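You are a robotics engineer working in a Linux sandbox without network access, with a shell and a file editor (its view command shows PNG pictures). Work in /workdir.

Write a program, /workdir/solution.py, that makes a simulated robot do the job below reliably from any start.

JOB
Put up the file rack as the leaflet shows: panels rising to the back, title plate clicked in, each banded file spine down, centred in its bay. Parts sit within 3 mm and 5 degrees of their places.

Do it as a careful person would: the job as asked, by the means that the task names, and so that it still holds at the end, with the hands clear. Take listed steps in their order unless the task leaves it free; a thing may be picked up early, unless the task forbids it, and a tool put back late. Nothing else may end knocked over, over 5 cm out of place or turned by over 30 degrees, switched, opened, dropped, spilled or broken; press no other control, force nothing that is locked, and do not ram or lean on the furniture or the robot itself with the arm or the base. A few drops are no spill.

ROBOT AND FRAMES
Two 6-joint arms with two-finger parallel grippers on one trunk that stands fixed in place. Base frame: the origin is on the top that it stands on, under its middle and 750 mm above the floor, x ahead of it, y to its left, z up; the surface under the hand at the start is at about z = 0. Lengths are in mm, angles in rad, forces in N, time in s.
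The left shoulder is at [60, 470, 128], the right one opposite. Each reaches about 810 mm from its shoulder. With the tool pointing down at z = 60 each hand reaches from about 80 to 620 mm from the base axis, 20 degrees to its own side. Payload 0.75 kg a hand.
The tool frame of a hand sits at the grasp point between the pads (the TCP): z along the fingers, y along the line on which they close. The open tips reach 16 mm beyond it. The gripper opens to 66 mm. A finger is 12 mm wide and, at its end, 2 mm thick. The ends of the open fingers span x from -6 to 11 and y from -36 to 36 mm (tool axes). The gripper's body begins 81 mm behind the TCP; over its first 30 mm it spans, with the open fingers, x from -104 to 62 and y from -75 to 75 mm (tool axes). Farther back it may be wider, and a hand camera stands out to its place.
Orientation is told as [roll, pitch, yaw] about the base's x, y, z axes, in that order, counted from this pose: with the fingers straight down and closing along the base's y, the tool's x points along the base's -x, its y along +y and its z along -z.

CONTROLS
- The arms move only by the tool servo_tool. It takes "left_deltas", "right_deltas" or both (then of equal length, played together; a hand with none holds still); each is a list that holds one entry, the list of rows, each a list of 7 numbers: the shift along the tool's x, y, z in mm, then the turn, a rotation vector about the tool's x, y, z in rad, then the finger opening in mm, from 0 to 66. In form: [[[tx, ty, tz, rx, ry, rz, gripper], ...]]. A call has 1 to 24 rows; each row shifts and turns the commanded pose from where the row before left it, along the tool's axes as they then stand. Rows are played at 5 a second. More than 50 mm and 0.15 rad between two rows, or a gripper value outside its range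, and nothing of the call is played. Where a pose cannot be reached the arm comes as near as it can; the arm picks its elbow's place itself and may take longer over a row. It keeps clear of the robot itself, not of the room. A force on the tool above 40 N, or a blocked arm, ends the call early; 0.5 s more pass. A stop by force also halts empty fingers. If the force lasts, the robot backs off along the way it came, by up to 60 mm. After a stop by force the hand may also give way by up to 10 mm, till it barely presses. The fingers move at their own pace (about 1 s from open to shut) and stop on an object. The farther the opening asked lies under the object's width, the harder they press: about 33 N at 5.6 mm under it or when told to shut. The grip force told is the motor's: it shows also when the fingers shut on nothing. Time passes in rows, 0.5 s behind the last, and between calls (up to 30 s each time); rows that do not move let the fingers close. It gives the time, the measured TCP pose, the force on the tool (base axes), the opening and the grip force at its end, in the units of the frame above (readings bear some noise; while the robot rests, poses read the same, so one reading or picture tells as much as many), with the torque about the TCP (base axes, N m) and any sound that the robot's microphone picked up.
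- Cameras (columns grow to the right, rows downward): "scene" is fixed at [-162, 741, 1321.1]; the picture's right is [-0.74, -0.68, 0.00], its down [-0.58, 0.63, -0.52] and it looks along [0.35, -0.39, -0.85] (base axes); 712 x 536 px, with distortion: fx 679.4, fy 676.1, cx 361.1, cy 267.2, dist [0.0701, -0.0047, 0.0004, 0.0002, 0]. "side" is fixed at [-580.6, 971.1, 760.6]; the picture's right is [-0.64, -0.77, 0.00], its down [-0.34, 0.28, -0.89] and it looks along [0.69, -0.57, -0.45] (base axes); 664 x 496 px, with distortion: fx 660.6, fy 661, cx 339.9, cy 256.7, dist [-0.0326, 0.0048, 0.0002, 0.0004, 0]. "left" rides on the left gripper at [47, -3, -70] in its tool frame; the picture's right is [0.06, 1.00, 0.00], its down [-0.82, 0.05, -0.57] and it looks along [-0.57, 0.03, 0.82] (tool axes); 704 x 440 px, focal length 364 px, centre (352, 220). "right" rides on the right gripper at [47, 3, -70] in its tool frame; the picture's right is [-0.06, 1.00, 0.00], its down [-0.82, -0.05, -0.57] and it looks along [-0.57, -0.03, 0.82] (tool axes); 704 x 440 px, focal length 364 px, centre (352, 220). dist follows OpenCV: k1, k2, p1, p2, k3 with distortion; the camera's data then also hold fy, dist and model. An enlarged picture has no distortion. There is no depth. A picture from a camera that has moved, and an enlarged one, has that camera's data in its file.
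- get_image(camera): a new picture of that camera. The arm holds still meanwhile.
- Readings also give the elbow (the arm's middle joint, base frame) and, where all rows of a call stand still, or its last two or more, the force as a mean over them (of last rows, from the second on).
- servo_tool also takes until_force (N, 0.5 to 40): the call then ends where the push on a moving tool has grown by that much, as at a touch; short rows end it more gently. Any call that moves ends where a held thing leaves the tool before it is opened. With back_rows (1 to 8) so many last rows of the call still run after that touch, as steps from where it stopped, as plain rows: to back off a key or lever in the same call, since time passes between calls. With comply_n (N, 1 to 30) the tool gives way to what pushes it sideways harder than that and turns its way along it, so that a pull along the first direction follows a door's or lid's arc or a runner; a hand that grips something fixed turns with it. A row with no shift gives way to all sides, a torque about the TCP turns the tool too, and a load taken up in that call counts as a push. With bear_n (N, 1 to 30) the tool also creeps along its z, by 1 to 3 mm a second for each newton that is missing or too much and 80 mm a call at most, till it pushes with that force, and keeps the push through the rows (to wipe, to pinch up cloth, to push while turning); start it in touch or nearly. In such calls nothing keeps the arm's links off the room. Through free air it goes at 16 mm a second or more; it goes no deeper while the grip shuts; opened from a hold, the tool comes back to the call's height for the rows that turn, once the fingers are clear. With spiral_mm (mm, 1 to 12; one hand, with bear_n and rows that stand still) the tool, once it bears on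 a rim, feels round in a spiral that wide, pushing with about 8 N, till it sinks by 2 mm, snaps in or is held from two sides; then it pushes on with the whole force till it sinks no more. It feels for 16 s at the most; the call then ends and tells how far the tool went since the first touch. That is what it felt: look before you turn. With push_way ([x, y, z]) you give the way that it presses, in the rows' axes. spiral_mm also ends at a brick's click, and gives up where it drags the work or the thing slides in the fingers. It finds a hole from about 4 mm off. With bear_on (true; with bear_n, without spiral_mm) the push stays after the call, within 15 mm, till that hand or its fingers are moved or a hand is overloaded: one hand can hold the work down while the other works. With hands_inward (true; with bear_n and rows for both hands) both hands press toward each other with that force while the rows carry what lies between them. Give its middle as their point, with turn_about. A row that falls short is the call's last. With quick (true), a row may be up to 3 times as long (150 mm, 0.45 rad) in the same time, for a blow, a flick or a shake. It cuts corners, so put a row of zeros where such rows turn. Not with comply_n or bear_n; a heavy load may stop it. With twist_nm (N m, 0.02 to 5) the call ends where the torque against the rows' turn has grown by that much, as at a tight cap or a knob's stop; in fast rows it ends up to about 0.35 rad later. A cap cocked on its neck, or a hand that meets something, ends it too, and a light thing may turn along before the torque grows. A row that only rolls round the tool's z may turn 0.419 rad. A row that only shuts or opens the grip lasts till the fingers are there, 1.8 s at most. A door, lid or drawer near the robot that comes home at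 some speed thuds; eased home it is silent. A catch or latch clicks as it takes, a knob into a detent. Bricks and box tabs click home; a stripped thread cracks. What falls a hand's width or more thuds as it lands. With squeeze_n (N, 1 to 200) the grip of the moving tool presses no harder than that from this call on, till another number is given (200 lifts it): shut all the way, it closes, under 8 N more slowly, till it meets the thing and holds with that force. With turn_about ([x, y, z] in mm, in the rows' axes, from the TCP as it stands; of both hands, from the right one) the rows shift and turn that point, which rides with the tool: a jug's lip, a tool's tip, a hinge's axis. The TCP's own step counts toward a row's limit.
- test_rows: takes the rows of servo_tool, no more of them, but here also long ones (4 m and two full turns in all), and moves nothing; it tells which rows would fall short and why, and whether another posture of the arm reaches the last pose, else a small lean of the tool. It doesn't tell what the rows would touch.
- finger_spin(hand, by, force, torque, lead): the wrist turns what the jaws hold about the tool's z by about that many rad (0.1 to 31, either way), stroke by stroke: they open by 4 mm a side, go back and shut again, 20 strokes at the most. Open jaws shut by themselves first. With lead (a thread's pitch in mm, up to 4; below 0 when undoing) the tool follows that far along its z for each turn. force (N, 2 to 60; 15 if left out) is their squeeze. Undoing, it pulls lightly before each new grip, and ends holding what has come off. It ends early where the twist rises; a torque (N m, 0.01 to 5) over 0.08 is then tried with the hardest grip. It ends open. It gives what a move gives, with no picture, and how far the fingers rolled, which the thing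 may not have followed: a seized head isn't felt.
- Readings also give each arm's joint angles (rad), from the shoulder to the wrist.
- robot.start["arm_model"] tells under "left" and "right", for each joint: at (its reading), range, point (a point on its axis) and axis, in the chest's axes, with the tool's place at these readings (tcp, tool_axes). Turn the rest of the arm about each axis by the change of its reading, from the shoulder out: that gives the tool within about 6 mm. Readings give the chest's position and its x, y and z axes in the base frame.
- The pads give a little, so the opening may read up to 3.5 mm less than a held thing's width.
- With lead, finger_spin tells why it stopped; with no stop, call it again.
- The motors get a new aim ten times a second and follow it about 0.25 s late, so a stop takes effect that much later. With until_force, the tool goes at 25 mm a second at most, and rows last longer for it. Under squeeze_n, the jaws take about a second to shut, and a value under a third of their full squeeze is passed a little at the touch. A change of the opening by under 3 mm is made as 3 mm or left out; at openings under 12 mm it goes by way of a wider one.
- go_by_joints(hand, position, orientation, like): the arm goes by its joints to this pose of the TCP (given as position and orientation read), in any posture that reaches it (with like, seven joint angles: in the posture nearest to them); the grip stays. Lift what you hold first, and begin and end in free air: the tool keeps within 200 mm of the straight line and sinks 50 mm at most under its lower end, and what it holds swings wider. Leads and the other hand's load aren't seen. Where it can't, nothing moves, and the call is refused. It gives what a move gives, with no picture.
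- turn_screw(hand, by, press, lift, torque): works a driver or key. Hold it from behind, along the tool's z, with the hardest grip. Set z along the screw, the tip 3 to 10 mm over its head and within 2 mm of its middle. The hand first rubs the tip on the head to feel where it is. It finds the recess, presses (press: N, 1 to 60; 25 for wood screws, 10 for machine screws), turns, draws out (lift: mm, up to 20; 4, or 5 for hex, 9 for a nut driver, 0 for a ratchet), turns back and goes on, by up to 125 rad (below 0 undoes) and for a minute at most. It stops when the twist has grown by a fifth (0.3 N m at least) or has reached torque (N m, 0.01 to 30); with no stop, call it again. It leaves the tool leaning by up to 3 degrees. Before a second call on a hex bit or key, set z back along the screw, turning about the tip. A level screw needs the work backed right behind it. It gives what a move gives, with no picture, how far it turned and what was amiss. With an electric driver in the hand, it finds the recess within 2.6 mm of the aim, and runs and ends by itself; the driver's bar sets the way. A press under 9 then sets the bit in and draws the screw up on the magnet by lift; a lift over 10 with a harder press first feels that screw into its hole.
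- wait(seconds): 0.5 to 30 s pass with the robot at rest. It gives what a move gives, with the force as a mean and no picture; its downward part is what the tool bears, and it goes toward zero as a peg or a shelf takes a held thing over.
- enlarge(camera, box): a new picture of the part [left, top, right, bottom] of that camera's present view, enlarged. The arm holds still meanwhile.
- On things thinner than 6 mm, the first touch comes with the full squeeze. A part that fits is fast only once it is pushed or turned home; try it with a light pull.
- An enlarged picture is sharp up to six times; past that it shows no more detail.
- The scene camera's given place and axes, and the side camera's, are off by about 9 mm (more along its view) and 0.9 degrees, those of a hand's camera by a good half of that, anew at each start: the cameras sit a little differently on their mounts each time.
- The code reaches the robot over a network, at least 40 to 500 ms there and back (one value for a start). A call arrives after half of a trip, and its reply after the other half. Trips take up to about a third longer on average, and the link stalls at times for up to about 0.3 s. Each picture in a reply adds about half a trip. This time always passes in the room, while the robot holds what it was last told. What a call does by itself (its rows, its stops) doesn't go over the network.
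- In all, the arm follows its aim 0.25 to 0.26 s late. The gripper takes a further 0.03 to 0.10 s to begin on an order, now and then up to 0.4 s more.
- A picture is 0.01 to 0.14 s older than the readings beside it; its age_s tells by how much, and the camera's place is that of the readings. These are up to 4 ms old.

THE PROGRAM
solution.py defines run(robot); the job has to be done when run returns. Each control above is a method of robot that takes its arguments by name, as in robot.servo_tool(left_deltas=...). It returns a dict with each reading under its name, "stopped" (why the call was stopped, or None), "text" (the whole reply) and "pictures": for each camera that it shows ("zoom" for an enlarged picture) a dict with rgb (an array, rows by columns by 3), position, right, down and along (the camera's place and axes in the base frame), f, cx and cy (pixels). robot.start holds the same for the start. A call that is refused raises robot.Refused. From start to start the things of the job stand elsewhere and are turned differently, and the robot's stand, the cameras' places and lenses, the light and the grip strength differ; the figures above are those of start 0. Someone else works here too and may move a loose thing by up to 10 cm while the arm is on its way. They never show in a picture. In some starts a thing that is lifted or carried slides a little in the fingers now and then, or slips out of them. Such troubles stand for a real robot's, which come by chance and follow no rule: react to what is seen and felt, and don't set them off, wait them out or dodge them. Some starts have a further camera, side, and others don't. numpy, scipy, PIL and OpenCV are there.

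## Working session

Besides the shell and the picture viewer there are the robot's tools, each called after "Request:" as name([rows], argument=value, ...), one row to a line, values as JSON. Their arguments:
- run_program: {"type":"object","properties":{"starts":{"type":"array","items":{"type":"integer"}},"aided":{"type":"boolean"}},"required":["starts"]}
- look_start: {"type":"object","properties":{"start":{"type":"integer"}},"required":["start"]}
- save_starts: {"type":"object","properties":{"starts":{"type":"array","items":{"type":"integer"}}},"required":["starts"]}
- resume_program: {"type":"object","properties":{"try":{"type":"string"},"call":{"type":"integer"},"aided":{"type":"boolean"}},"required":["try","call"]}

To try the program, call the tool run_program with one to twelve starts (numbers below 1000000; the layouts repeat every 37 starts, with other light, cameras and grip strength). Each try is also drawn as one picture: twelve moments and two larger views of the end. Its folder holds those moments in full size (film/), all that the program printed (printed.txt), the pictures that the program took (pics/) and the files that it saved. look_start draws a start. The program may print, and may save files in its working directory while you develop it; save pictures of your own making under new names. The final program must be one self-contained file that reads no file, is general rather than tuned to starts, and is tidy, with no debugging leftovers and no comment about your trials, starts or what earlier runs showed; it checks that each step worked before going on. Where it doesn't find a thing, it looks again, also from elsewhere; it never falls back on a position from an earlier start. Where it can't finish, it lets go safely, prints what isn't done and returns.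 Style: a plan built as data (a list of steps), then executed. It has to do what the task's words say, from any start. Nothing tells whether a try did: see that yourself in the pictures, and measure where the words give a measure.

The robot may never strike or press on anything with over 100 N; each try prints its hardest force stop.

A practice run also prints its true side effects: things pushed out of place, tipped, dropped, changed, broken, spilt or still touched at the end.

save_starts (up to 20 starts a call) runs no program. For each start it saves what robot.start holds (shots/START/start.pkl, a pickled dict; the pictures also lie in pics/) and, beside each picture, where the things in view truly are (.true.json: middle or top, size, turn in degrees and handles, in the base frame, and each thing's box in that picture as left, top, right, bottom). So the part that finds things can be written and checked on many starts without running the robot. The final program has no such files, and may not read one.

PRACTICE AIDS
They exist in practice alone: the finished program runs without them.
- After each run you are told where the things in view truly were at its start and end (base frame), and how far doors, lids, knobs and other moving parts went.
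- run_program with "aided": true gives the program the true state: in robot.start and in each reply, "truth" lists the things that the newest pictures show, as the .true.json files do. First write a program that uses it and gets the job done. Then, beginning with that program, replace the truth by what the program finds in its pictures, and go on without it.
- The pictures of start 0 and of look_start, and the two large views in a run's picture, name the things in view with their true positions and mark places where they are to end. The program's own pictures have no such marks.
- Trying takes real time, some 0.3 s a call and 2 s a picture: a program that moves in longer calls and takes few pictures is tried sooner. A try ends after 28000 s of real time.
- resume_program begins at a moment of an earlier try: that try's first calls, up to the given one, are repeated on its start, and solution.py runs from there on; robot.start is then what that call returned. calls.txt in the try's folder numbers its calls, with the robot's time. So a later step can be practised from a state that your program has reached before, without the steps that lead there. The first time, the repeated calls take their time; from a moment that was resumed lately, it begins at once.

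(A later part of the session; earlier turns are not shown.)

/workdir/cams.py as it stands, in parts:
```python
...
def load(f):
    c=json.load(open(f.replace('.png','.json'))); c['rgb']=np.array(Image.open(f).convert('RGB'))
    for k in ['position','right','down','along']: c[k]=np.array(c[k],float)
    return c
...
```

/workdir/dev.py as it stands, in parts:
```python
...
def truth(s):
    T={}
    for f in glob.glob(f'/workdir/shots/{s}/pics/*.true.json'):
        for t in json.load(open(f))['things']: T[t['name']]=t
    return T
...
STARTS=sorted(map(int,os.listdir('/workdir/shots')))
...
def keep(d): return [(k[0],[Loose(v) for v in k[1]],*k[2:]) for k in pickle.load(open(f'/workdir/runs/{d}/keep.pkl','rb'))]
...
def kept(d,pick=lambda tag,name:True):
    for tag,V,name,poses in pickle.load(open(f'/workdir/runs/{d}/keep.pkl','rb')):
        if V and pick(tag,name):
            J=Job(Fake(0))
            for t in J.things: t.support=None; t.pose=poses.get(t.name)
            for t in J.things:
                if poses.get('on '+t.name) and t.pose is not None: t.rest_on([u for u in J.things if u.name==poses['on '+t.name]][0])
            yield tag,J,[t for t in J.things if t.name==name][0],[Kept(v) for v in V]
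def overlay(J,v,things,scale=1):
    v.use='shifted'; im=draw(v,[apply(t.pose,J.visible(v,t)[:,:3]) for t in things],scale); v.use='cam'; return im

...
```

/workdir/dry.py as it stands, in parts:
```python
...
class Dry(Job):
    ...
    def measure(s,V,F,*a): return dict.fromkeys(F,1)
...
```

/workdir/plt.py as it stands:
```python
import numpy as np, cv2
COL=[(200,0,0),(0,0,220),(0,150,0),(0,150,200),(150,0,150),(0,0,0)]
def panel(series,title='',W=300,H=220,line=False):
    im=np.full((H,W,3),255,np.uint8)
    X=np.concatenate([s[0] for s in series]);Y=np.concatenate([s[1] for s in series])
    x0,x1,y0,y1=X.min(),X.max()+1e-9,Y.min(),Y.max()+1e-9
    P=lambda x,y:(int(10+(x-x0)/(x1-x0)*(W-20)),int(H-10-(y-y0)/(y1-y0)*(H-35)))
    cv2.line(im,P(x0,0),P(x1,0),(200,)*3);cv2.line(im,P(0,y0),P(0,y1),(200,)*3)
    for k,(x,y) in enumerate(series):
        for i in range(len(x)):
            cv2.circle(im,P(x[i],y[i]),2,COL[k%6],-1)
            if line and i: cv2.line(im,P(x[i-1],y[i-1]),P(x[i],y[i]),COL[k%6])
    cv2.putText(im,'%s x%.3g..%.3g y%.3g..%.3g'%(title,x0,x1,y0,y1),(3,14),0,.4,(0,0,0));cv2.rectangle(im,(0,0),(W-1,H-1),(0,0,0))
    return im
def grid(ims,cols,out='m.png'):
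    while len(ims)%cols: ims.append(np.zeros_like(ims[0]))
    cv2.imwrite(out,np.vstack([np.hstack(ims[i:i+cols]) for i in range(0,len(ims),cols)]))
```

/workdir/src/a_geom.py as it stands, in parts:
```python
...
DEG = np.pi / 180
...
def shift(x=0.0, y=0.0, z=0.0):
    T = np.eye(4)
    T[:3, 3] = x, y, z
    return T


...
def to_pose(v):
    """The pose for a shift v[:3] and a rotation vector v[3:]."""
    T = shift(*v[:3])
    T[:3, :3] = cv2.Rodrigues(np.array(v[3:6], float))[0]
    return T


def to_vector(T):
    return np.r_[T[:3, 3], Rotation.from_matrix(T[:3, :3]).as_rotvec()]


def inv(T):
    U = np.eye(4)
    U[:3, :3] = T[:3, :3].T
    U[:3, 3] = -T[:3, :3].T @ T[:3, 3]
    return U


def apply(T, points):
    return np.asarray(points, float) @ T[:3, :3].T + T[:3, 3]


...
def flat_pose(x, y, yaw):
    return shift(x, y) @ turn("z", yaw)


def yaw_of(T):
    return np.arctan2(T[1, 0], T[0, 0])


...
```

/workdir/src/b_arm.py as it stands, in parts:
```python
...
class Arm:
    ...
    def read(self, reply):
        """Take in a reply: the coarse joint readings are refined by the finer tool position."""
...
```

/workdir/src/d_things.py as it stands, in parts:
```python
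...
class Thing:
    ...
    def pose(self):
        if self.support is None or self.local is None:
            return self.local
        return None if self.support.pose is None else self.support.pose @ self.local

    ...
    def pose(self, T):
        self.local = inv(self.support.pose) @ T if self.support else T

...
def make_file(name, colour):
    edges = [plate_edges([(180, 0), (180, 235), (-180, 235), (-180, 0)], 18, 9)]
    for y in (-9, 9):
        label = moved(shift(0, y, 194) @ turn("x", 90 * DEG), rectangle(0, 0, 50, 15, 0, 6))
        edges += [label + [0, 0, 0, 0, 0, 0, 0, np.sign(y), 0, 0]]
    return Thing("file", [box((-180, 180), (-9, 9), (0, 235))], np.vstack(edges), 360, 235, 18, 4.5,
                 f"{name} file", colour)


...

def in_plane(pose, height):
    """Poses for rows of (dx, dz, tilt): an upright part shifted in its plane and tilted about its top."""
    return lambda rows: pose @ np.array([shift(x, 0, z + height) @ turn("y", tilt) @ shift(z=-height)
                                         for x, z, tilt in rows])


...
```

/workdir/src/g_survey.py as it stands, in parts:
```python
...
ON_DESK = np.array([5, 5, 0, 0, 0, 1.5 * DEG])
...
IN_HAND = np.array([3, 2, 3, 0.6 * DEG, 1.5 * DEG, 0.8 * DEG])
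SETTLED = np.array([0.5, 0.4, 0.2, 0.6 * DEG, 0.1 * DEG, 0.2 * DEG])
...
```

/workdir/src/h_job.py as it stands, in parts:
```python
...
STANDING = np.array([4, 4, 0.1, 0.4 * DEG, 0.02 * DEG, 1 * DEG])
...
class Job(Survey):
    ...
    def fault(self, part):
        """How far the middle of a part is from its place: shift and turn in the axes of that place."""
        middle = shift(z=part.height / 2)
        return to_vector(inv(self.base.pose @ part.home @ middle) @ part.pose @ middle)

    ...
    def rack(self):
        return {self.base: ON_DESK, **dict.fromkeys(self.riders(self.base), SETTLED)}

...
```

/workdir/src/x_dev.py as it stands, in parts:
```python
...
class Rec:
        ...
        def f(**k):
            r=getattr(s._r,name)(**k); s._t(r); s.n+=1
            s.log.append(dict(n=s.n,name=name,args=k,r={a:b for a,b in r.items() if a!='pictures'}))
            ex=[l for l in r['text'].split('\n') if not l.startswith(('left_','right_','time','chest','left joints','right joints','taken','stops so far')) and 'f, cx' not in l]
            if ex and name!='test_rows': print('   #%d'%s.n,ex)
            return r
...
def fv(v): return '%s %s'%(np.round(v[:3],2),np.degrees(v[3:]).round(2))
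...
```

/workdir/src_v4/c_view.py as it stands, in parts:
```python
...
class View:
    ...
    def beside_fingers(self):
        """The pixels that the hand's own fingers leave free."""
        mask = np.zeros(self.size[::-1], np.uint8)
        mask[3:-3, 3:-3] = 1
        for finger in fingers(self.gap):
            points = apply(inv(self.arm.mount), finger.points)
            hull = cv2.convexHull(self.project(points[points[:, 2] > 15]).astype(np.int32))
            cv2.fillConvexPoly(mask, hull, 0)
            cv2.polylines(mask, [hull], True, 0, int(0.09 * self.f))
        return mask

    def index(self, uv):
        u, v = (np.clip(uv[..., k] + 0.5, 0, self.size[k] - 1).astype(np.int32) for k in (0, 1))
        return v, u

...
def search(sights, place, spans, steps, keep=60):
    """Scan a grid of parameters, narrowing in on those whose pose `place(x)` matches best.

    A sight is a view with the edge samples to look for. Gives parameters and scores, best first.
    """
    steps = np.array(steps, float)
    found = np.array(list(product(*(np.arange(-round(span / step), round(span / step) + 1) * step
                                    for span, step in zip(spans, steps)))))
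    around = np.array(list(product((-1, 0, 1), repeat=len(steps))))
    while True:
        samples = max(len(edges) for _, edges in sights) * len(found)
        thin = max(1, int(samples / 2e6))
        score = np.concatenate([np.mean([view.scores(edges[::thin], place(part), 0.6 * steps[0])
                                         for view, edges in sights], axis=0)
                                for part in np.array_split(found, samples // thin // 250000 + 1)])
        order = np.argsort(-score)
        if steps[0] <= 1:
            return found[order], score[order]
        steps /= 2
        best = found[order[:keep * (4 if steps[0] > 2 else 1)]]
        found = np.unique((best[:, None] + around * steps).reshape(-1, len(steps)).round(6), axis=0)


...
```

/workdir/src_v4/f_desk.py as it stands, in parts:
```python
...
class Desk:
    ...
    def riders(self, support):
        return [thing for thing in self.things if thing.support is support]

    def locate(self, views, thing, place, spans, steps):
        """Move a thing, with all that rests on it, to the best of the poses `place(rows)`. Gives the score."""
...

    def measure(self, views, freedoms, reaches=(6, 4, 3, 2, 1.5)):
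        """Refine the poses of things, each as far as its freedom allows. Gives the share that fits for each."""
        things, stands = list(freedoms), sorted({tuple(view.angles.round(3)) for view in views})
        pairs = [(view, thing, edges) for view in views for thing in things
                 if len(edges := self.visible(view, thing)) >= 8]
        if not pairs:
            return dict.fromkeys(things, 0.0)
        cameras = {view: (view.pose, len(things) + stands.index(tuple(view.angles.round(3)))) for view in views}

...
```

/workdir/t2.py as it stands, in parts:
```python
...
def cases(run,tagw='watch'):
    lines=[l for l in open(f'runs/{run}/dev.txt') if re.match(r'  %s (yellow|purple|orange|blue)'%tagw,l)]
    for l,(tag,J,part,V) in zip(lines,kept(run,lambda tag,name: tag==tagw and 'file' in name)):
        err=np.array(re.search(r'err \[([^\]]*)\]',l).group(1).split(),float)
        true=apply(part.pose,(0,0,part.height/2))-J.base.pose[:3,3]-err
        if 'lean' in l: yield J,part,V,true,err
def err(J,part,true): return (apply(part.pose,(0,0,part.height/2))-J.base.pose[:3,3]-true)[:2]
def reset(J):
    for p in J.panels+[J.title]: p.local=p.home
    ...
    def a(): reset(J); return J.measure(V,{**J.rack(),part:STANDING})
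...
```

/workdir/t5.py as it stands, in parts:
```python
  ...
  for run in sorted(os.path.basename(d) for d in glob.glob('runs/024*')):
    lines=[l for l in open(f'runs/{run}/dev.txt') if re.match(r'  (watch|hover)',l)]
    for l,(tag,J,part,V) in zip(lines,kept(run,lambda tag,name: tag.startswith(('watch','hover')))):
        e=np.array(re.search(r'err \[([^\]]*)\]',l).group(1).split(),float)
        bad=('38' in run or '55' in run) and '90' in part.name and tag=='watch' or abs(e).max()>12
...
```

```bash
cd /workdir && sed -n '/== put in the yellow file 0/,/== fetch the purple/p' runs/024_start48/dev.txt | cut -c1-140;  sed -n '/== put in the orange file 0/,/== fetch the blue/p' runs/024_start48/dev.txt | cut -c1-140
```

```text
== put in the yellow file 0 282 499.4 55
  hover [1.] yellow sh 0.00/1.00 err [ 3.  -0.4  0.1] t0
  post base sh 0.97/0.97 err [-1.4  0. ]
  watch yellow sh 0.96/1.00 err [ 0.1 -0.6  2.5] t1 fault [140.11   1.23 170.96] [0.21 0.06 0.62]
  watch yellow sh 0.96/0.90 err [-0.8  0.2  1.2] t0 fault [ 8.83  0.9  16.7 ] [ 0.28 -0.07 -0.28]
    down [0.03 0.59 2.52] [-0.33  0.48  0.09]
  watch yellow sh 0.98/0.73 err [ 5.9 -2.5 -0.5] t0 lean 30000 fault [-1.87 -5.88  0.01] [0.34 0.   0.93]
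    down [ 0.89 -0.87  0.5 ] [-0.18  0.33  0.06]
  watch yellow sh 0.94/0.75 err [ 4.2 -1.6 -1.5] t1 lean 33000 fault [ 2.   -0.22  0.02] [ 0.49  0.   -0.22]
    down [-1.03 -1.24  0.35] [-0.38  0.57 -0.09]
  watch yellow sh 0.96/0.74 err [ 4.4 -2.6 -1.5] t2 lean 33000 fault [-0.95 -1.43  0.01] [0.19 0.   0.36]
    down [-1.23 -1.11 -0.36] [-0.43  0.53  0.14]
  watch yellow sh 0.96/0.74 err [ 2.8 -3.9 -1.5] t2 lean 33000 fault [-1.36  0.23 -0.01] [-0.11 -0.    0.5 ]
  watch yellow sh 0.94/0.64 err [-7.9 -3.1 -0.5] t5 lean 33000 fault [-1.42 -3.11  0.02] [-0.02 -0.   -0.98]
Could not put in the yellow file: the yellow file does not stand in the middle of its bay.
== put in the yellow file 1 337 643.5 59
  post base sh 0.96/0.96 err [-3.1  0.2]
  watch yellow sh 0.94/0.73 err [-11.8  -6.8   6.6] t5 fault [-5.23  0.73  7.07] [ 1.07 -1.19 -0.33]
Could not put in the yellow file: the yellow file is not between the fingers.
== put in the yellow file 2 358 681.5 60
  post base sh 0.96/0.96 err [-3.   0.2]
  watch yellow sh 1.00/0.74 err [ 4.7  1.2 -1. ] t0 fault [ 0.79  1.33 -0.48] [-0.15  0.63  0.15]
  post base sh 0.96/0.96 err [-2.9 -0. ]
  watch yellow sh 0.98/0.77 err [1.6 0.7 0.3] t1 fault [ 1.05  1.43 14.81] [ 1.25 -0.29  0.57]
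    down [-0.06  0.59  0.42] [-0.11  0.25  0.31]
  watch yellow sh 0.98/0.82 err [ 1.9  1.  -0.5] t1 lean 33000 fault [0.55 0.08 0.02] [0.16 0.   0.66]
  watch yellow sh 0.98/0.67 err [ 2.7  0.8 -0.5] t0 lean 33000 fault [ 0.38 -1.66  0.02] [0.33 0.   0.14]
  shut yellow err [ 2.7  0.8 -0.5] t0 lean 33000
== fetch the purple file 0 388 720.9 63
== put in the orange file 0 529 928.7 84
  hover [1.] orange sh 0.00/1.00 err [ 2.1 -1.8 -0.1] t0
  post base sh 1.00/1.00 err [-1.9 -0.1]
  watch orange sh 0.97/0.70 err [-0.6 -8.4 -1. ] t1 fault [ -5.42  -1.42 129.53] [0.61 1.59 0.16]
  watch orange sh 0.87/0.99 err [ 0.7 -0.5  0.5] t2 fault [16.49  0.45 14.03] [ 0.15 -1.94 -0.17]
    down [-1.06 -1.16  0.89] [-0.09  0.39  0.35]
  watch orange sh 0.98/0.95 err [ 1.3 -0.1 -0.5] t0 lean 33000 fault [-0.04 -2.26  0.05] [ 0.46 -0.    0.32]
    down [-1.75  1.37  0.22] [0.02 0.74 0.05]
  watch orange sh 0.98/0.96 err [ 1.7  0.4 -0.4] t0 lean 33000 fault [0.43 1.31 0.06] [ 0.18 -0.   -0.14]
    down [-2.06 -0.56 -0.05] [-0.31  0.73  0.22]
  watch orange sh 0.96/0.85 err [ 2.  -1.  -0.5] t1 lean 33000 fault [-1.95 -0.01  0.03] [ 0.03 -0.    0.42]
    down [-0.94 -1.75  0.23] [-0.35  0.38 -0.03]
  watch orange sh 0.96/0.81 err [ 2.3 -0.5 -0.5] t1 lean 33000 fault [-0.51 -2.3   0.01] [-0.37 -0.    0.07]
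  watch orange sh 0.95/0.74 err [ 0.4  0.2 -0.5] t0 lean 33000 fault [ 0.18 -3.41  0.02] [-0.12 -0.   -0.12]
Could not put in the orange file: the orange file does not stand in the middle of its bay.
== put in the orange file 1 587 1068.9 88
  post base sh 1.00/1.00 err [-1.4 -0.2]
  watch orange sh 0.96/0.76 err [-2.4 -6.8  2.3] t0 fault [-6.81 -0.62  2.8 ] [-0.62 -1.19  0.7 ]
  post base sh 0.97/0.97 err [-2.  -0.3]
  watch orange sh 0.94/0.78 err [-1.8 -8.9  2. ] t1 fault [-7.85 -0.27 18.54] [-0.81 -2.22  0.96]
    down [-4.61  0.4   3.96] [-0.9   1.37 -0.08]
  watch orange sh 0.98/0.50 err [ -0.9 -11.1  -1.5] t1 lean 33000 fault [-3.11  0.87 -0.01] [-0.31 -0.   -1.54]
Could not put in the orange file: the orange file or the base is not where it should be.
== put in the orange file 2 614 1109.8 91
  post base sh 0.90/0.90 err [-1.8 -0.4]
  watch orange sh 0.96/0.93 err [0.7 0.1 0.8] t0 fault [ 9.07 -0.68 40.33] [-0.05  0.36 -0.99]
    down [-1.67 -0.54  1.29] [-0.26  0.81 -0.  ]
  watch orange sh 0.96/0.83 err [ 2.6 -0.7 -0.5] t0 lean 33000 fault [-0.69 -1.61  0.03] [ 0.49 -0.    0.14]
  watch orange sh 0.98/0.85 err [ 2.3 -0.8 -0.5] t0 lean 33000 fault [-0.75 -2.27  0.04] [0.72 0.   0.17]
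  shut orange err [ 2.3 -0.8 -0.5] t0 lean 33000
== fetch the blue file 0 633 1127.5 93
```

```bash
cd /workdir && cat > t1.py <<'E'
from dev import *
L=[x for x in kept('024_start48',lambda tag,name: tag=='watch' and 'yellow' in name)]
ims=[]
for k in (1,2):
    tag,J,part,V=L[k]
    ims.append(overlay(J,V[0],[part,J.base]+J.panels,2))
    print([fv(J.fault(p)) for p in J.panels], fv(to_vector(inv(V[0].cam)@V[0].shifted)))
grid(ims,1)
E
python3 t1.py
```

```text
['[-0.28  0.79  0.62] [-0.22 -0.16 -0.12]', '[ 0.18 -2.45 -1.2 ] [ 1.68 -0.03 -0.39]', '[-0.16 -1.07  1.29] [ 0.86 -0.11  0.13]', '[ 0.45 -0.59  0.76] [ 0.44 -0.01 -0.05]', '[-0.25 -0.96  1.24] [0.79 0.11 0.2 ]'] [0.19 0.45 0.01] [ 0.17 -0.03 -0.1 ]
['[-0.28  0.79  0.62] [-0.22 -0.16 -0.12]', '[ 0.37 -2.18 -1.21] [ 1.49  0.01 -0.41]', '[-0.02 -0.7   1.26] [ 0.64 -0.08  0.03]', '[ 0.52 -0.23  0.78] [ 0.26  0.   -0.14]', '[-0.27 -0.59  1.19] [0.56 0.09 0.12]'] [ 0.02  0.16 -0.06] [ 0.12 -0.05 -0.05]
```

View /workdir/m.png

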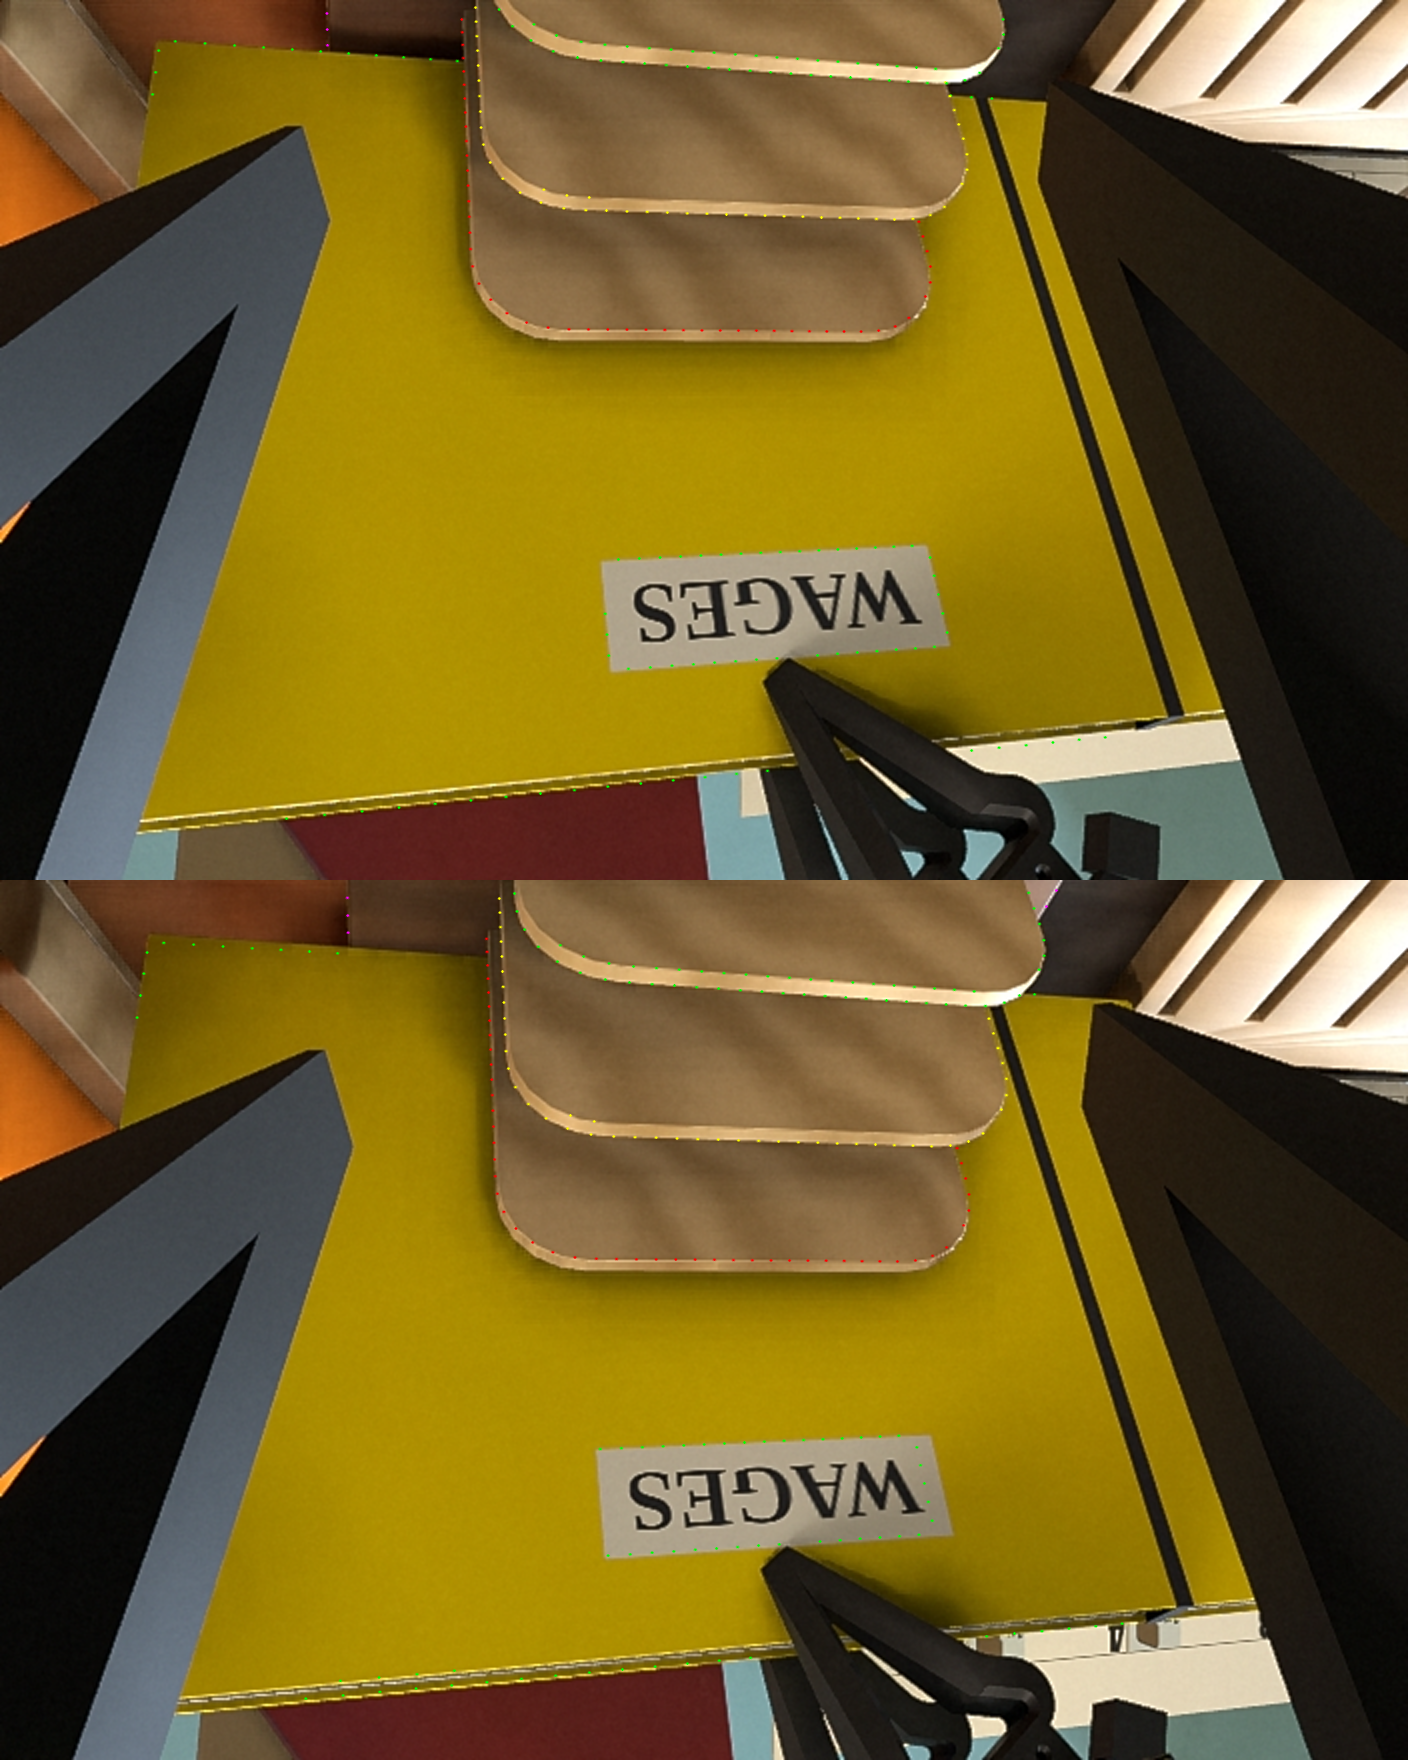

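```bash
cd /workdir && cat > t1.py <<'E'
from dev import *
ims=[]
for run,ks in (('024_start48',(0,3)),('024_start57',(0,3)),('024_start40',(1,3))):
  L=[x for x in kept(run,lambda tag,name: tag=='shut')]
  for k in ks:
    tag,J,part,V=L[k]
    ims.append(overlay(J,V[0],[part,J.base]+J.panels,1))
grid(ims,2)
E
python3 t1.py
```

```text
(no output)
```

View /workdir/m.png

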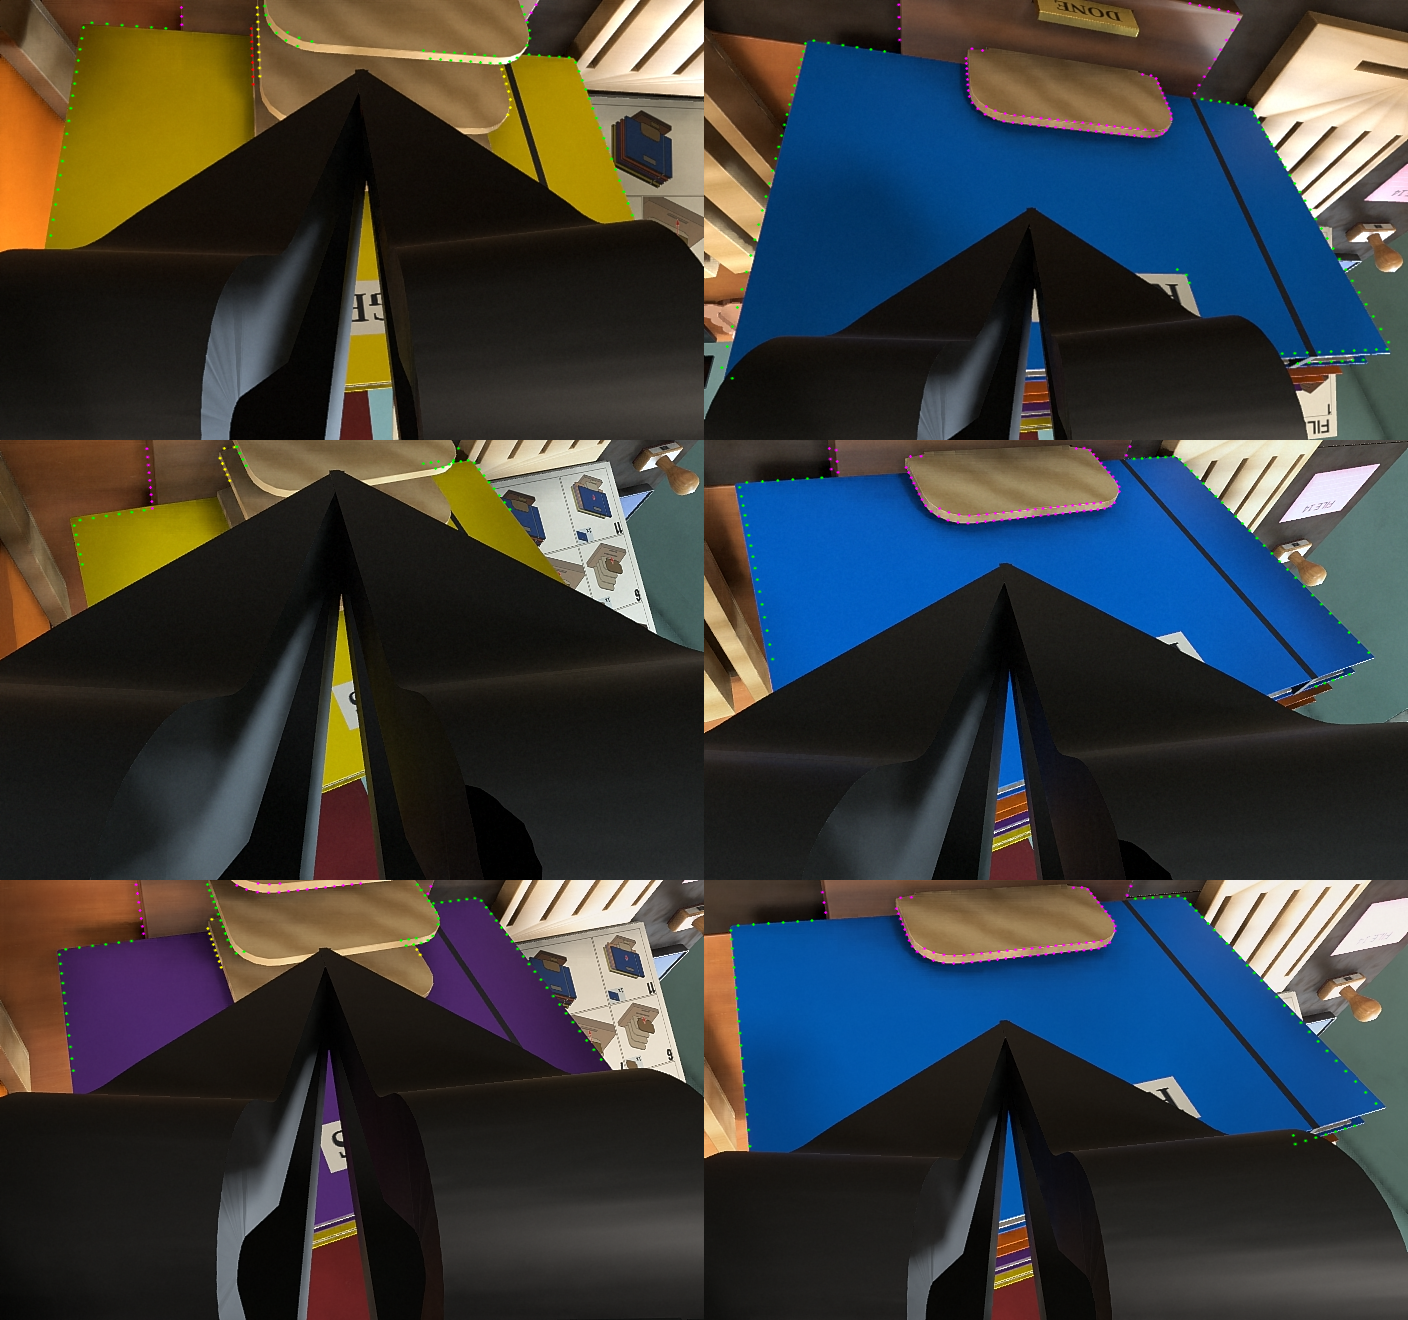

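```bash
cd /workdir && cat > t4.py <<'E'
import t2, dev, sys
from t2 import *
def both(run):
    A=list(cases(run)); K=[k for k in pickle.load(open(f'runs/{run}/keep.pkl','rb'))]
    for J,part,S,true,e0 in cases(run,'shut'):
        V=[a for a in A if a[1].name==part.name][-1][2]
        for s in S: s.angles=V[0].angles
        yield J,part,V,S,true,e0
CASES=[c for run in ('024_start40','024_start57','024_start48') for c in both(run)]
def run_all(name,pick,label=.7,cam=(1.2,.3),riders=SETTLED,free=STANDING,show=False):
    out=[];sh=[]
    for J,part,V,S,true,e0 in CASES:
        saved=[(t,t.local) for t in J.things]; e=part.edges
        reset(J); part.local=flat_pose(*part.local[:2,3],yaw_of(part.local))@shift(z=28)
        lab=(e[:,2]>170)&(e[:,2]<215)&(abs(e[:,0])<51)
        part.edges=e+np.outer(lab,[0,0,label,0,0,0,0,0,0,0])
        sp=dev.spreads
        dev.spreads=lambda a,b: sp(*cam) if (a,b)==(1.2,.3) else sp(a,b)
        F={J.base:ON_DESK,**({} if riders is None else dict.fromkeys(J.panels+[J.title],riders)),part:free}
        r=J.measure(pick(V,S),F); sh.append(r[part])
        dev.spreads=sp
        out.append(err(J,part,true)); part.edges=e
        for t,l in saved: t.local=l
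    out=np.array(out); print(name,cam,'mean',out.mean(0),'std',out.std(0),'max',abs(out).max(0),'share',np.min(sh).round(2))
    if show: print(out.T)
for cam in ((1.2,.3),(3,.7)):
    run_all('open',lambda V,S:V,cam=cam)
    run_all('shut',lambda V,S:S,cam=cam)
    run_all('both',lambda V,S:V+S,cam=cam,show=True)
    run_all('both norider',lambda V,S:V+S,cam=cam,riders=None)
    run_all('both upright',lambda V,S:V+S,cam=cam,free=STANDING*[1,1,1,0,1,1])
E
python3 t4.py
```

```text
open (1.2, 0.3) mean [1.02 0.53] std [0.76 1.02] max [2.33 2.86] share 0.8
shut (1.2, 0.3) mean [0.7  0.03] std [0.31 0.61] max [1.45 1.37] share 0.91
both (1.2, 0.3) mean [0.78 0.11] std [0.37 0.6 ] max [1.86 1.29] share 0.81
[[ 0.59  0.46  0.82  0.62  0.96  0.97  0.6   0.5   0.76  1.86  0.76  0.45]
 [ 0.97  0.45  1.04  0.43  0.07 -1.29 -0.07 -0.33 -0.35  0.36  0.06 -0.05]]
both norider (1.2, 0.3) mean [0.45 0.1 ] std [0.75 0.63] max [2.02 1.41] share 0.92
both upright (1.2, 0.3) mean [0.51 0.12] std [0.29 0.61] max [1.06 1.28] share 0.84
open (3, 0.7) mean [0.96 0.29] std [0.55 0.87] max [2.35 2.24] share 0.83
shut (3, 0.7) mean [0.82 0.05] std [0.29 0.61] max [1.6  1.37] share 0.93
both (3, 0.7) mean [0.91 0.15] std [0.35 0.57] max [1.97 1.28] share 0.8
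[[ 0.61  0.56  1.06  0.85  0.97  1.    0.74  0.68  0.79  1.97  0.94  0.79]
 [ 0.94  0.37  1.01  0.44  0.25 -1.28 -0.16 -0.31  0.04  0.35  0.06  0.08]]
both norider (3, 0.7) mean [0.59 0.12] std [0.69 0.62] max [2.28 1.31] share 0.93
both upright (3, 0.7) mean [0.51 0.17] std [0.28 0.59] max [1.06 1.3 ] share 0.83
```

```bash
cd /workdir && python3 - <<'E'
from dev import *
for k in pickle.load(open('runs/024_start63/keep.pkl','rb')):
    if k[0] in('cal','POST','post','room'):
        P=k[3]['base']; S=k[3].get('stand'); print(k[0],P[:2,3],np.degrees(yaw_of(P)).round(1), None if S is None else (S[:2,3],np.degrees(yaw_of(S)).round(1)))
E
cat dry.py; cat dryall.sh; python3 - <<'E'
import sys; sys.path.insert(0,'/workdir')
from dev import *
for s in STARTS:
    T=truth(s); b=T['slotted rack base']; f=[t for n,t in T.items() if 'banded' in n]; p=[t for n,t in T.items() if 'rack panel' in n]
    if s<37: print(s,b['centre'][:2],b['yaw'],'files',np.mean([t['centre'][:2] for t in f],0)-b['centre'][:2],f[0]['yaw'],'pan',np.mean([t['centre'][:2] for t in p],0)-b['centre'][:2],end=' | ' if s%2==0 else '\n')
E
```

```text
cal [319.09   7.82] 0.1 None
room [320.42   4.26] 1.0 (array([ 353.76, -318.52]), np.float64(-21.8))
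post [320.72   4.78] 0.9 (array([ 353.76, -318.52]), np.float64(-21.8))
POST [229.34   4.27] -0.3 (array([ 353.76, -318.52]), np.float64(-21.8))
post [229.49   4.81] -0.4 (array([ 353.76, -318.52]), np.float64(-21.8))
room [227.81   4.58] -0.3 (array([ 353.76, -318.52]), np.float64(-21.8))
post [228.1   49.17] -1.0 (array([ 353.76, -318.52]), np.float64(-21.8))
post [228.27  48.79] -1.1 (array([ 353.76, -318.52]), np.float64(-21.8))
post [228.21  48.48] -1.1 (array([ 353.76, -318.52]), np.float64(-21.8))
post [228.58  48.84] -1.2 (array([ 353.76, -318.52]), np.float64(-21.8))
post [228.21  47.35] -1.2 (array([ 353.76, -318.52]), np.float64(-21.8))
post [228.12  47.97] -1.3 (array([ 353.76, -318.52]), np.float64(-21.8))
post [227.94  47.93] -1.3 (array([ 353.76, -318.52]), np.float64(-21.8))
post [227.99  48.39] -1.3 (array([ 353.76, -318.52]), np.float64(-21.8))
post [229.08  46.53] -0.9 (array([ 353.76, -318.52]), np.float64(-21.8))
from dev import *
import dev,sys,io,contextlib
dev.NOTE=lambda *a:0
class Dry(Job):
    def __init__(s,n,seed=0):
        rb=Sim(n); Job.__init__(s,rb); s.T=T=truth(n); r=np.random.default_rng(n+1000*seed)
        for a in (s.left,s.right): a.offset=r.normal(size=6)*np.array([.7,.25,.3,2,1,2.5])*DEG
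        s.log=[]
    def shoot(s,*a): return None
    def locate(s,*a): return 1
    def measure(s,V,F,*a): return dict.fromkeys(F,1)
    def watch(s,*a): pass
    def visible(s,*a): return []
    def spot_base(s,a): s.look(s.left,(210,240,390),(320,200,0)); return tpose(s.T,'slotted')
    def get_bearings(s,a):
        s.rest(s.right); near=s.spot_base(0)
        for arm in (s.left,s.right):
            for eye,yaw in STANDS[arm.side][:6]: s.look(arm,apply(near,eye),apply(near,(0,0,28)),yaw*DEG)
            s.rest(arm)
        s.base.pose=s.first_place=near
    def find_files(s,a):
        P=[tpose(s.T,f.name.split()[0],8) for f in s.files]
        s.stand.pose=m=blend(P[0],P[3],.5)@shift(z=-8)
        for f,p in zip(s.files,P): f.pose=p
        for y in (110,-110): s.look(s.right,apply(m,(-330,y,390)),apply(m,(-130,0,170)),yaw_of(m))
    def find_panels(s,a):
        s.holder.pose=tpose(s.T,'low ')@shift(-30,-88)
        for p,n in zip(s.panels,('tallest','tall ','medium','low ','lowest')): p.pose=tpose(s.T,n,5)
        s.look(s.left,apply(s.holder.pose,(-125,120,390)),apply(s.holder.pose,(5,60,95)))
    def plan(s,arm,poses,*fr):
        t=time.process_time(); p=Job.plan(s,arm,poses,*fr); t=time.process_time()-t
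        if p is None or t>8: s.log.append('%s:%s%s%d'%(s.now,arm.side[0],'x' if p is None else '+',t))
        return p
def grip(arm,opening,**k):
    arm.opening=opening; arm.send([arm.aim]*2)
    if opening==0: arm.gap=arm.expect
Arm.grip=grip; Arm.expect=32
g0=Job.grasp
def grasp(s,arm,part,*a): arm.expect=part.thickness; g0(s,arm,part,*a)
Job.grasp=grasp
if __name__=='__main__':
  for n in (STARTS[int(sys.argv[2])::2] if sys.argv[1]=='half' else map(int,sys.argv[1:])):
    J=Dry(n); t=time.process_time(); res='ok'
    for J.now,step in make_plan(J):
        try:
            with contextlib.redirect_stdout(io.StringIO()): step(0)
        except Trouble as e: res=J.now+' '+str(e); break
    print(n,res,J.log,'cpu %d rows %d'%(time.process_time()-t,J.robot.rows),flush=True)
export OMP_NUM_THREADS=1 OPENBLAS_NUM_THREADS=1
python dry.py half 0 > o0.txt 2>&1 &
python dry.py half 1 > o1.txt 2>&1
wait; sort -n o0.txt o1.txt | grep -v 'ok \[\]' | cut -c1-260; cat o0.txt o1.txt | grep -c ' ok '
0 [317.0, 178.0] -89.0 files [  51.25 -272.5 ] -80.0 pan [ 28.  353.2] | 1 [320.0, 110.0] -90.0 files [  36.  -283.5] -101.0 pan [ 25.  321.2]
2 [320.0, 210.0] -90.0 files [  59.5 -290. ] -86.0 pan [ 25.  321.2] | 3 [317.0, 197.0] -91.0 files [  45. -345.] -91.0 pan [ 28.  334.2]
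4 [320.0, 181.0] -89.0 files [  60.25 -284.75] -91.0 pan [ 25.  350.2] | 5 [320.0, 210.0] -91.0 files [  18.75 -359.  ] -95.0 pan [ 25.  321.2]
8 [314.0, 201.0] -89.0 files [  39.5 -345.5] -82.0 pan [ 31.  330.2] | 10 [321.0, 205.0] -90.0 files [  49.  -343.5] -81.0 pan [ 24.  326.2] | 11 [320.0, 10.0] -90.0 files [  87.5 -295.5] -71.0 pan [ 25.  321.2]
12 [313.0, 112.0] -93.0 files [  37.5 -275. ] -102.0 pan [ 32.  369.2] | 13 [320.0, 210.0] -90.0 files [  97.   -331.75] -81.0 pan [ 25.  321.2]
14 [320.0, 10.0] -90.0 files [  59.  -311.5] -101.0 pan [ 25.  321.2] | 15 [312.0, 138.0] -91.0 files [  55.75 -316.  ] -93.0 pan [ 33.  343.2]
16 [312.0, 161.0] -87.0 files [  53.  -301.5] -80.0 pan [ 33.  370.2] | 17 [320.0, 10.0] -90.0 files [ 101.25 -313.75] -81.0 pan [ 25.  321.2]
18 [320.0, 10.0] -90.0 files [  18. -282.] -90.0 pan [ 25.  321.2] | 19 [320.0, 160.0] -90.0 files [  68. -324.] -104.0 pan [ 25.  321.2]
20 [320.0, 210.0] -90.0 files [  52. -282.] -85.0 pan [ 25.  321.2] | 21 [319.0, 204.0] -90.0 files [  42.75 -286.  ] -82.0 pan [ 26.  327.2]
22 [320.0, 10.0] -90.0 files [ 103.  -280.5] -83.0 pan [ 25.  321.2] | 23 [318.0, 160.0] -90.0 files [  80.5 -321. ] -111.0 pan [ 27.  321.2]
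24 [313.0, 85.0] -91.0 files [  57.75 -320.5 ] -102.0 pan [ 32.  346.2] | 25 [314.0, 202.0] -88.0 files [  67. -348.] -90.0 pan [ 31.  329.2]
26 [320.0, 10.0] -90.0 files [  38.  -326.5] -112.0 pan [ 25.  321.2] | 27 [314.0, 105.0] -91.0 files [  54.   -277.75] -101.0 pan [ 31.  326.2]
28 [318.0, 200.0] -88.0 files [  71.5 -277.5] -82.0 pan [ 27.  331.2] | 29 [314.0, 215.0] -88.0 files [  31.25 -328.  ] -87.0 pan [ 31.  316.2]
30 [320.0, 210.0] -90.0 files [  56.5  -293.75] -73.0 pan [ 25.  321.2] | 31 [320.0, 210.0] -90.0 files [  65.5  -307.75] -80.0 pan [ 25.  321.2]
32 [319.0, 223.0] -89.0 files [  84.75 -350.  ] -84.0 pan [ 26.  308.2] | 33 [320.0, 110.0] -90.0 files [  72.   -336.75] -94.0 pan [ 25.  321.2]
34 [318.0, 202.0] -93.0 files [  62.5 -347. ] -89.0 pan [ 27.  329.2] | 35 [315.0, 209.0] -93.0 files [  32. -347.] -86.0 pan [ 30.  322.2]
36 [311.0, 16.0] -91.0 files [ 110.5 -308. ] -82.0 pan [ 34.  315.2] | 
```

```bash
cd /workdir && rm -rf src_v5 && cp -r src src_v5 && python3 - <<'E'
import re
def sub(f,a,b,n=1):
    s=open('src/'+f).read(); assert s.count(a)>=1,(f,a); assert n==0 or s.count(a)==n,(f,a,s.count(a)); open('src/'+f,'w').write(s.replace(a,b))
def cut(f,a,b,new):
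    s=open('src/'+f).read(); i=s.index(a); j=s.index(b,i) if b else len(s); open('src/'+f,'w').write(s[:i]+new+s[j:])
# things
sub('d_things.py','shift(0, y, 194)','shift(0, y, 194.7)')
cut('d_things.py','def in_plane(',None,'''def astray(pose, height):
    """Poses for rows of (along, up, top, foot, tilt): an upright part that has shifted in its plane,
    has its top and its foot so far to the side, and is tilted in its plane about its top."""
    def place(rows):
        along, up, top, foot, tilt = rows.T
        poses = np.tile(np.eye(4), (len(rows), 1, 1))
        poses[:, :3, :3] = Rotation.from_rotvec(np.c_[(foot - top) / height, tilt, 0 * tilt]).as_matrix()
        poses[:, :3, 3] = np.c_[along, top, up + height] - height * poses[:, :3, 2]
        return pose @ poses
    return place


def centred(in_hand):
    """A flat thing's pose in the hand, put square and midway between the pads."""
    y, z = [0, np.sign(in_hand[1, 1]), 0], in_hand[:3, 2] * [1, 0, 1] / norm(in_hand[::2, 2][:2])
    T = shift(in_hand[0, 3], 0, in_hand[2, 3])
    T[:3, :3] = np.c_[np.cross(y, z), y, z]
    return T
'''.replace("norm(in_hand[::2, 2][:2])","norm(in_hand[::2, 2])"))
# views
sub('c_view.py','''            cv2.polylines(mask, [hull], True, 0, int(0.09 * self.f))
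''','''            cv2.polylines(mask, [hull], True, 0, int(0.09 * self.f))
        if self.gap < 10:
            mask[max(0, int(self.centre[1] + 0.24 * self.f)):] = 0
''')
sub('c_view.py','''    around = np.array(list(product((-1, 0, 1), repeat=len(steps))))''','''    around = np.array(list(product(*((-1, 0, 1) if span else (0,) for span in spans))))''')
sub('f_desk.py','''    def measure(self, views''','''    def follow_up(self, views, part, spans):
        """Move an upright part to the best of the poses into which it may have strayed."""
        self.locate(views, part, astray(part.pose, part.height), spans, (4, 4, 4, 4, 2 * DEG))

    def measure(self, views''')
E
cat > t6.py <<'E'
from dev import *
import sys
rng=np.random.default_rng(1)
def trial(J,part,V,P,spans):
    part.pose=P; J.follow_up(V,part,spans)
    return J.measure(V,{**J.rack(),part:IN_HAND})[part]
for run in ('024_start38','024_start40','024_start48','024_start57','024_start63'):
    lines=[l for l in open(f'runs/{run}/dev.txt') if re.match(r'  watch',l)]
    out=[]
    for l,(tag,J,part,V) in zip(lines,kept(run,lambda tag,name: tag=='watch')):
        if 'lean' in l: continue
        e=np.array(re.search(r'err \[([^\]]*)\]',l).group(1).split(),float)
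        for p in J.riders(J.base):
            if p.kind!='file': p.local=p.home
        P0=shift(*-e)@part.pose; B=J.base.pose; true=apply(P0,(0,0,part.height/2))-B[:3,3]
        saved=[(t,t.local) for t in J.things]
        g=shift(-35 if part.kind=='panel' else 0,0,part.height-7)
        P=P0@g@to_pose([rng.uniform(-6,6),rng.normal()*1.2,rng.uniform(0,12),rng.normal()*.3*DEG,rng.uniform(-10,10)*DEG*(.5 if part.kind=='file' else 1),rng.normal()*.3*DEG])@inv(g)
        t=time.time(); sh=trial(J,part,V,P,(24,24,0,0,16*DEG))
        err=apply(part.pose,(0,0,part.height/2))-J.base.pose[:3,3]-true
        out.append('%s %.2f %s'%(part.name[:3],sh,err.round(1)))
    print(run,time.time()-t,' | '.join(out).replace('  ',' '))
E
python3 t6.py
```

```text
024_start38 0.4992101192474365 170 0.91 [0.5 0.8 0.4] | 150 0.95 [0.1 0.3 0.4] | 130 0.94 [-0.6 -1.4 1.3] | 110 0.98 [ 0.1 -0.6 1.1] | 90 0.95 [-1.6 -1.1 0.4] | 90 0.98 [-0.1 -0.  0.3] | 90 0.98 [ 1.3 -0.4 -1.3] | 90 0.95 [-3.9 -1.6 1.5] | 90 0.94 [-2.4 -0.7 -2.3] | 90 0.97 [-1. -1. -1.4] | 90 1.00 [ 1.3 0.4 -5. ] | 90 0.94 [ 0.1 -1.1 -4. ] | 90 0.95 [ 0.1 0.1 -4.1]
024_start40 0.6768343448638916 170 0.95 [-0.7 0.4 0.9] | 150 0.96 [-0. -0.5 1.6] | 130 0.96 [-0.  0.7 0.8] | 110 0.97 [0.3 0.5 0.6] | 90 0.99 [ 0.1 0.2 -0.5] | tit 1.00 [ 0.8 1.5 -1.4] | yel 0.93 [-0.2 -2.5 1.2] | yel 0.87 [ 1.1 10.1 0.3] | pur 0.83 [ 0.5 -5.5 0.9] | pur 0.92 [-0.4 -0.  1.2] | ora 0.98 [ 1.4 19.  0.7] | ora 0.92 [-0.6 0.3 1.9] | blu 0.99 [0.5 0.7 0. ] | blu 1.00 [-0.  0.6 1.4] | blu 1.00 [-0.  0.3 0.8] | blu 1.00 [-0.2 0.5 0.7]
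024_start48 0.7242727279663086 170 0.94 [ 0.3 -1.2 0.8] | 150 0.95 [ 1.2 -0.5 -1.7] | 130 0.94 [ 0.8 -2.  1.6] | 110 0.98 [ 0.5 -0.3 1.9] | 90 0.99 [ 0.1 -0.7 1.8] | tit 0.99 [ 0.6 1.4 -0.7] | yel 0.75 [0.8 2.5 1.3] | yel 0.96 [ 1.6 -0. -0.8] | yel 0.67 [ 1.4 -1.5 0.5] | yel 0.58 [ 0.9 -3.8 -0.8] | yel 0.90 [ 1. 16.5 -0.2] | pur 0.67 [ 1.3 -12.9 -0.1] | pur 0.94 [-0.2 -1.1 0.3] | pur 0.95 [ 0.1 -0.3 0.2] | pur 0.75 [ 0.8 16.6 0.5] | ora 0.97 [1.4 6.2 0.3] | ora 0.64 [-2. 15.1 6.9] | ora 0.98 [-0.  0.2 0.6] | ora 0.94 [-0.4 -0.3 0.7] | ora 0.86 [-0.3 -3.9 0.7] | blu 1.00 [ 1.2 -0.3 0.5] | blu 0.83 [ 0.8 -0.  1.6]
024_start57 0.7191591262817383 170 0.95 [ 1.1 -0.2 0.9] | 150 0.94 [ 0.6 -0.4 0.7] | 130 0.94 [0.7 0.1 0.9] | 110 0.98 [ 0. -0.1 0.7] | 90 0.99 [ 1. -0.3 0.1] | tit 1.00 [ 0.9 1.4 -2.1] | yel 0.93 [ 0.8 -1.4 1.3] | yel 0.96 [-0.6 -1.  1.3] | pur 1.00 [ 1.5 -0.7 0.8] | pur 0.91 [-0.3 -1.6 1.3] | ora 0.92 [ 1.1 16.4 1.7] | ora 0.98 [-0.7 -0.6 0.9] | blu 1.00 [-1.2 -2.  1.7] | blu 0.76 [-1.5 -4.7 4.6]
024_start63 0.6277453899383545 170 0.90 [0.3 0.2 1.3] | 150 0.93 [ 0.7 -0.2 0.4] | 130 0.90 [ 2.5 3. -1. ] | 110 0.96 [-0.  0.3 0.9] | 90 0.99 [0.6 1. 0.5] | tit 0.99 [ 0.5 1.8 -1. ]
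```

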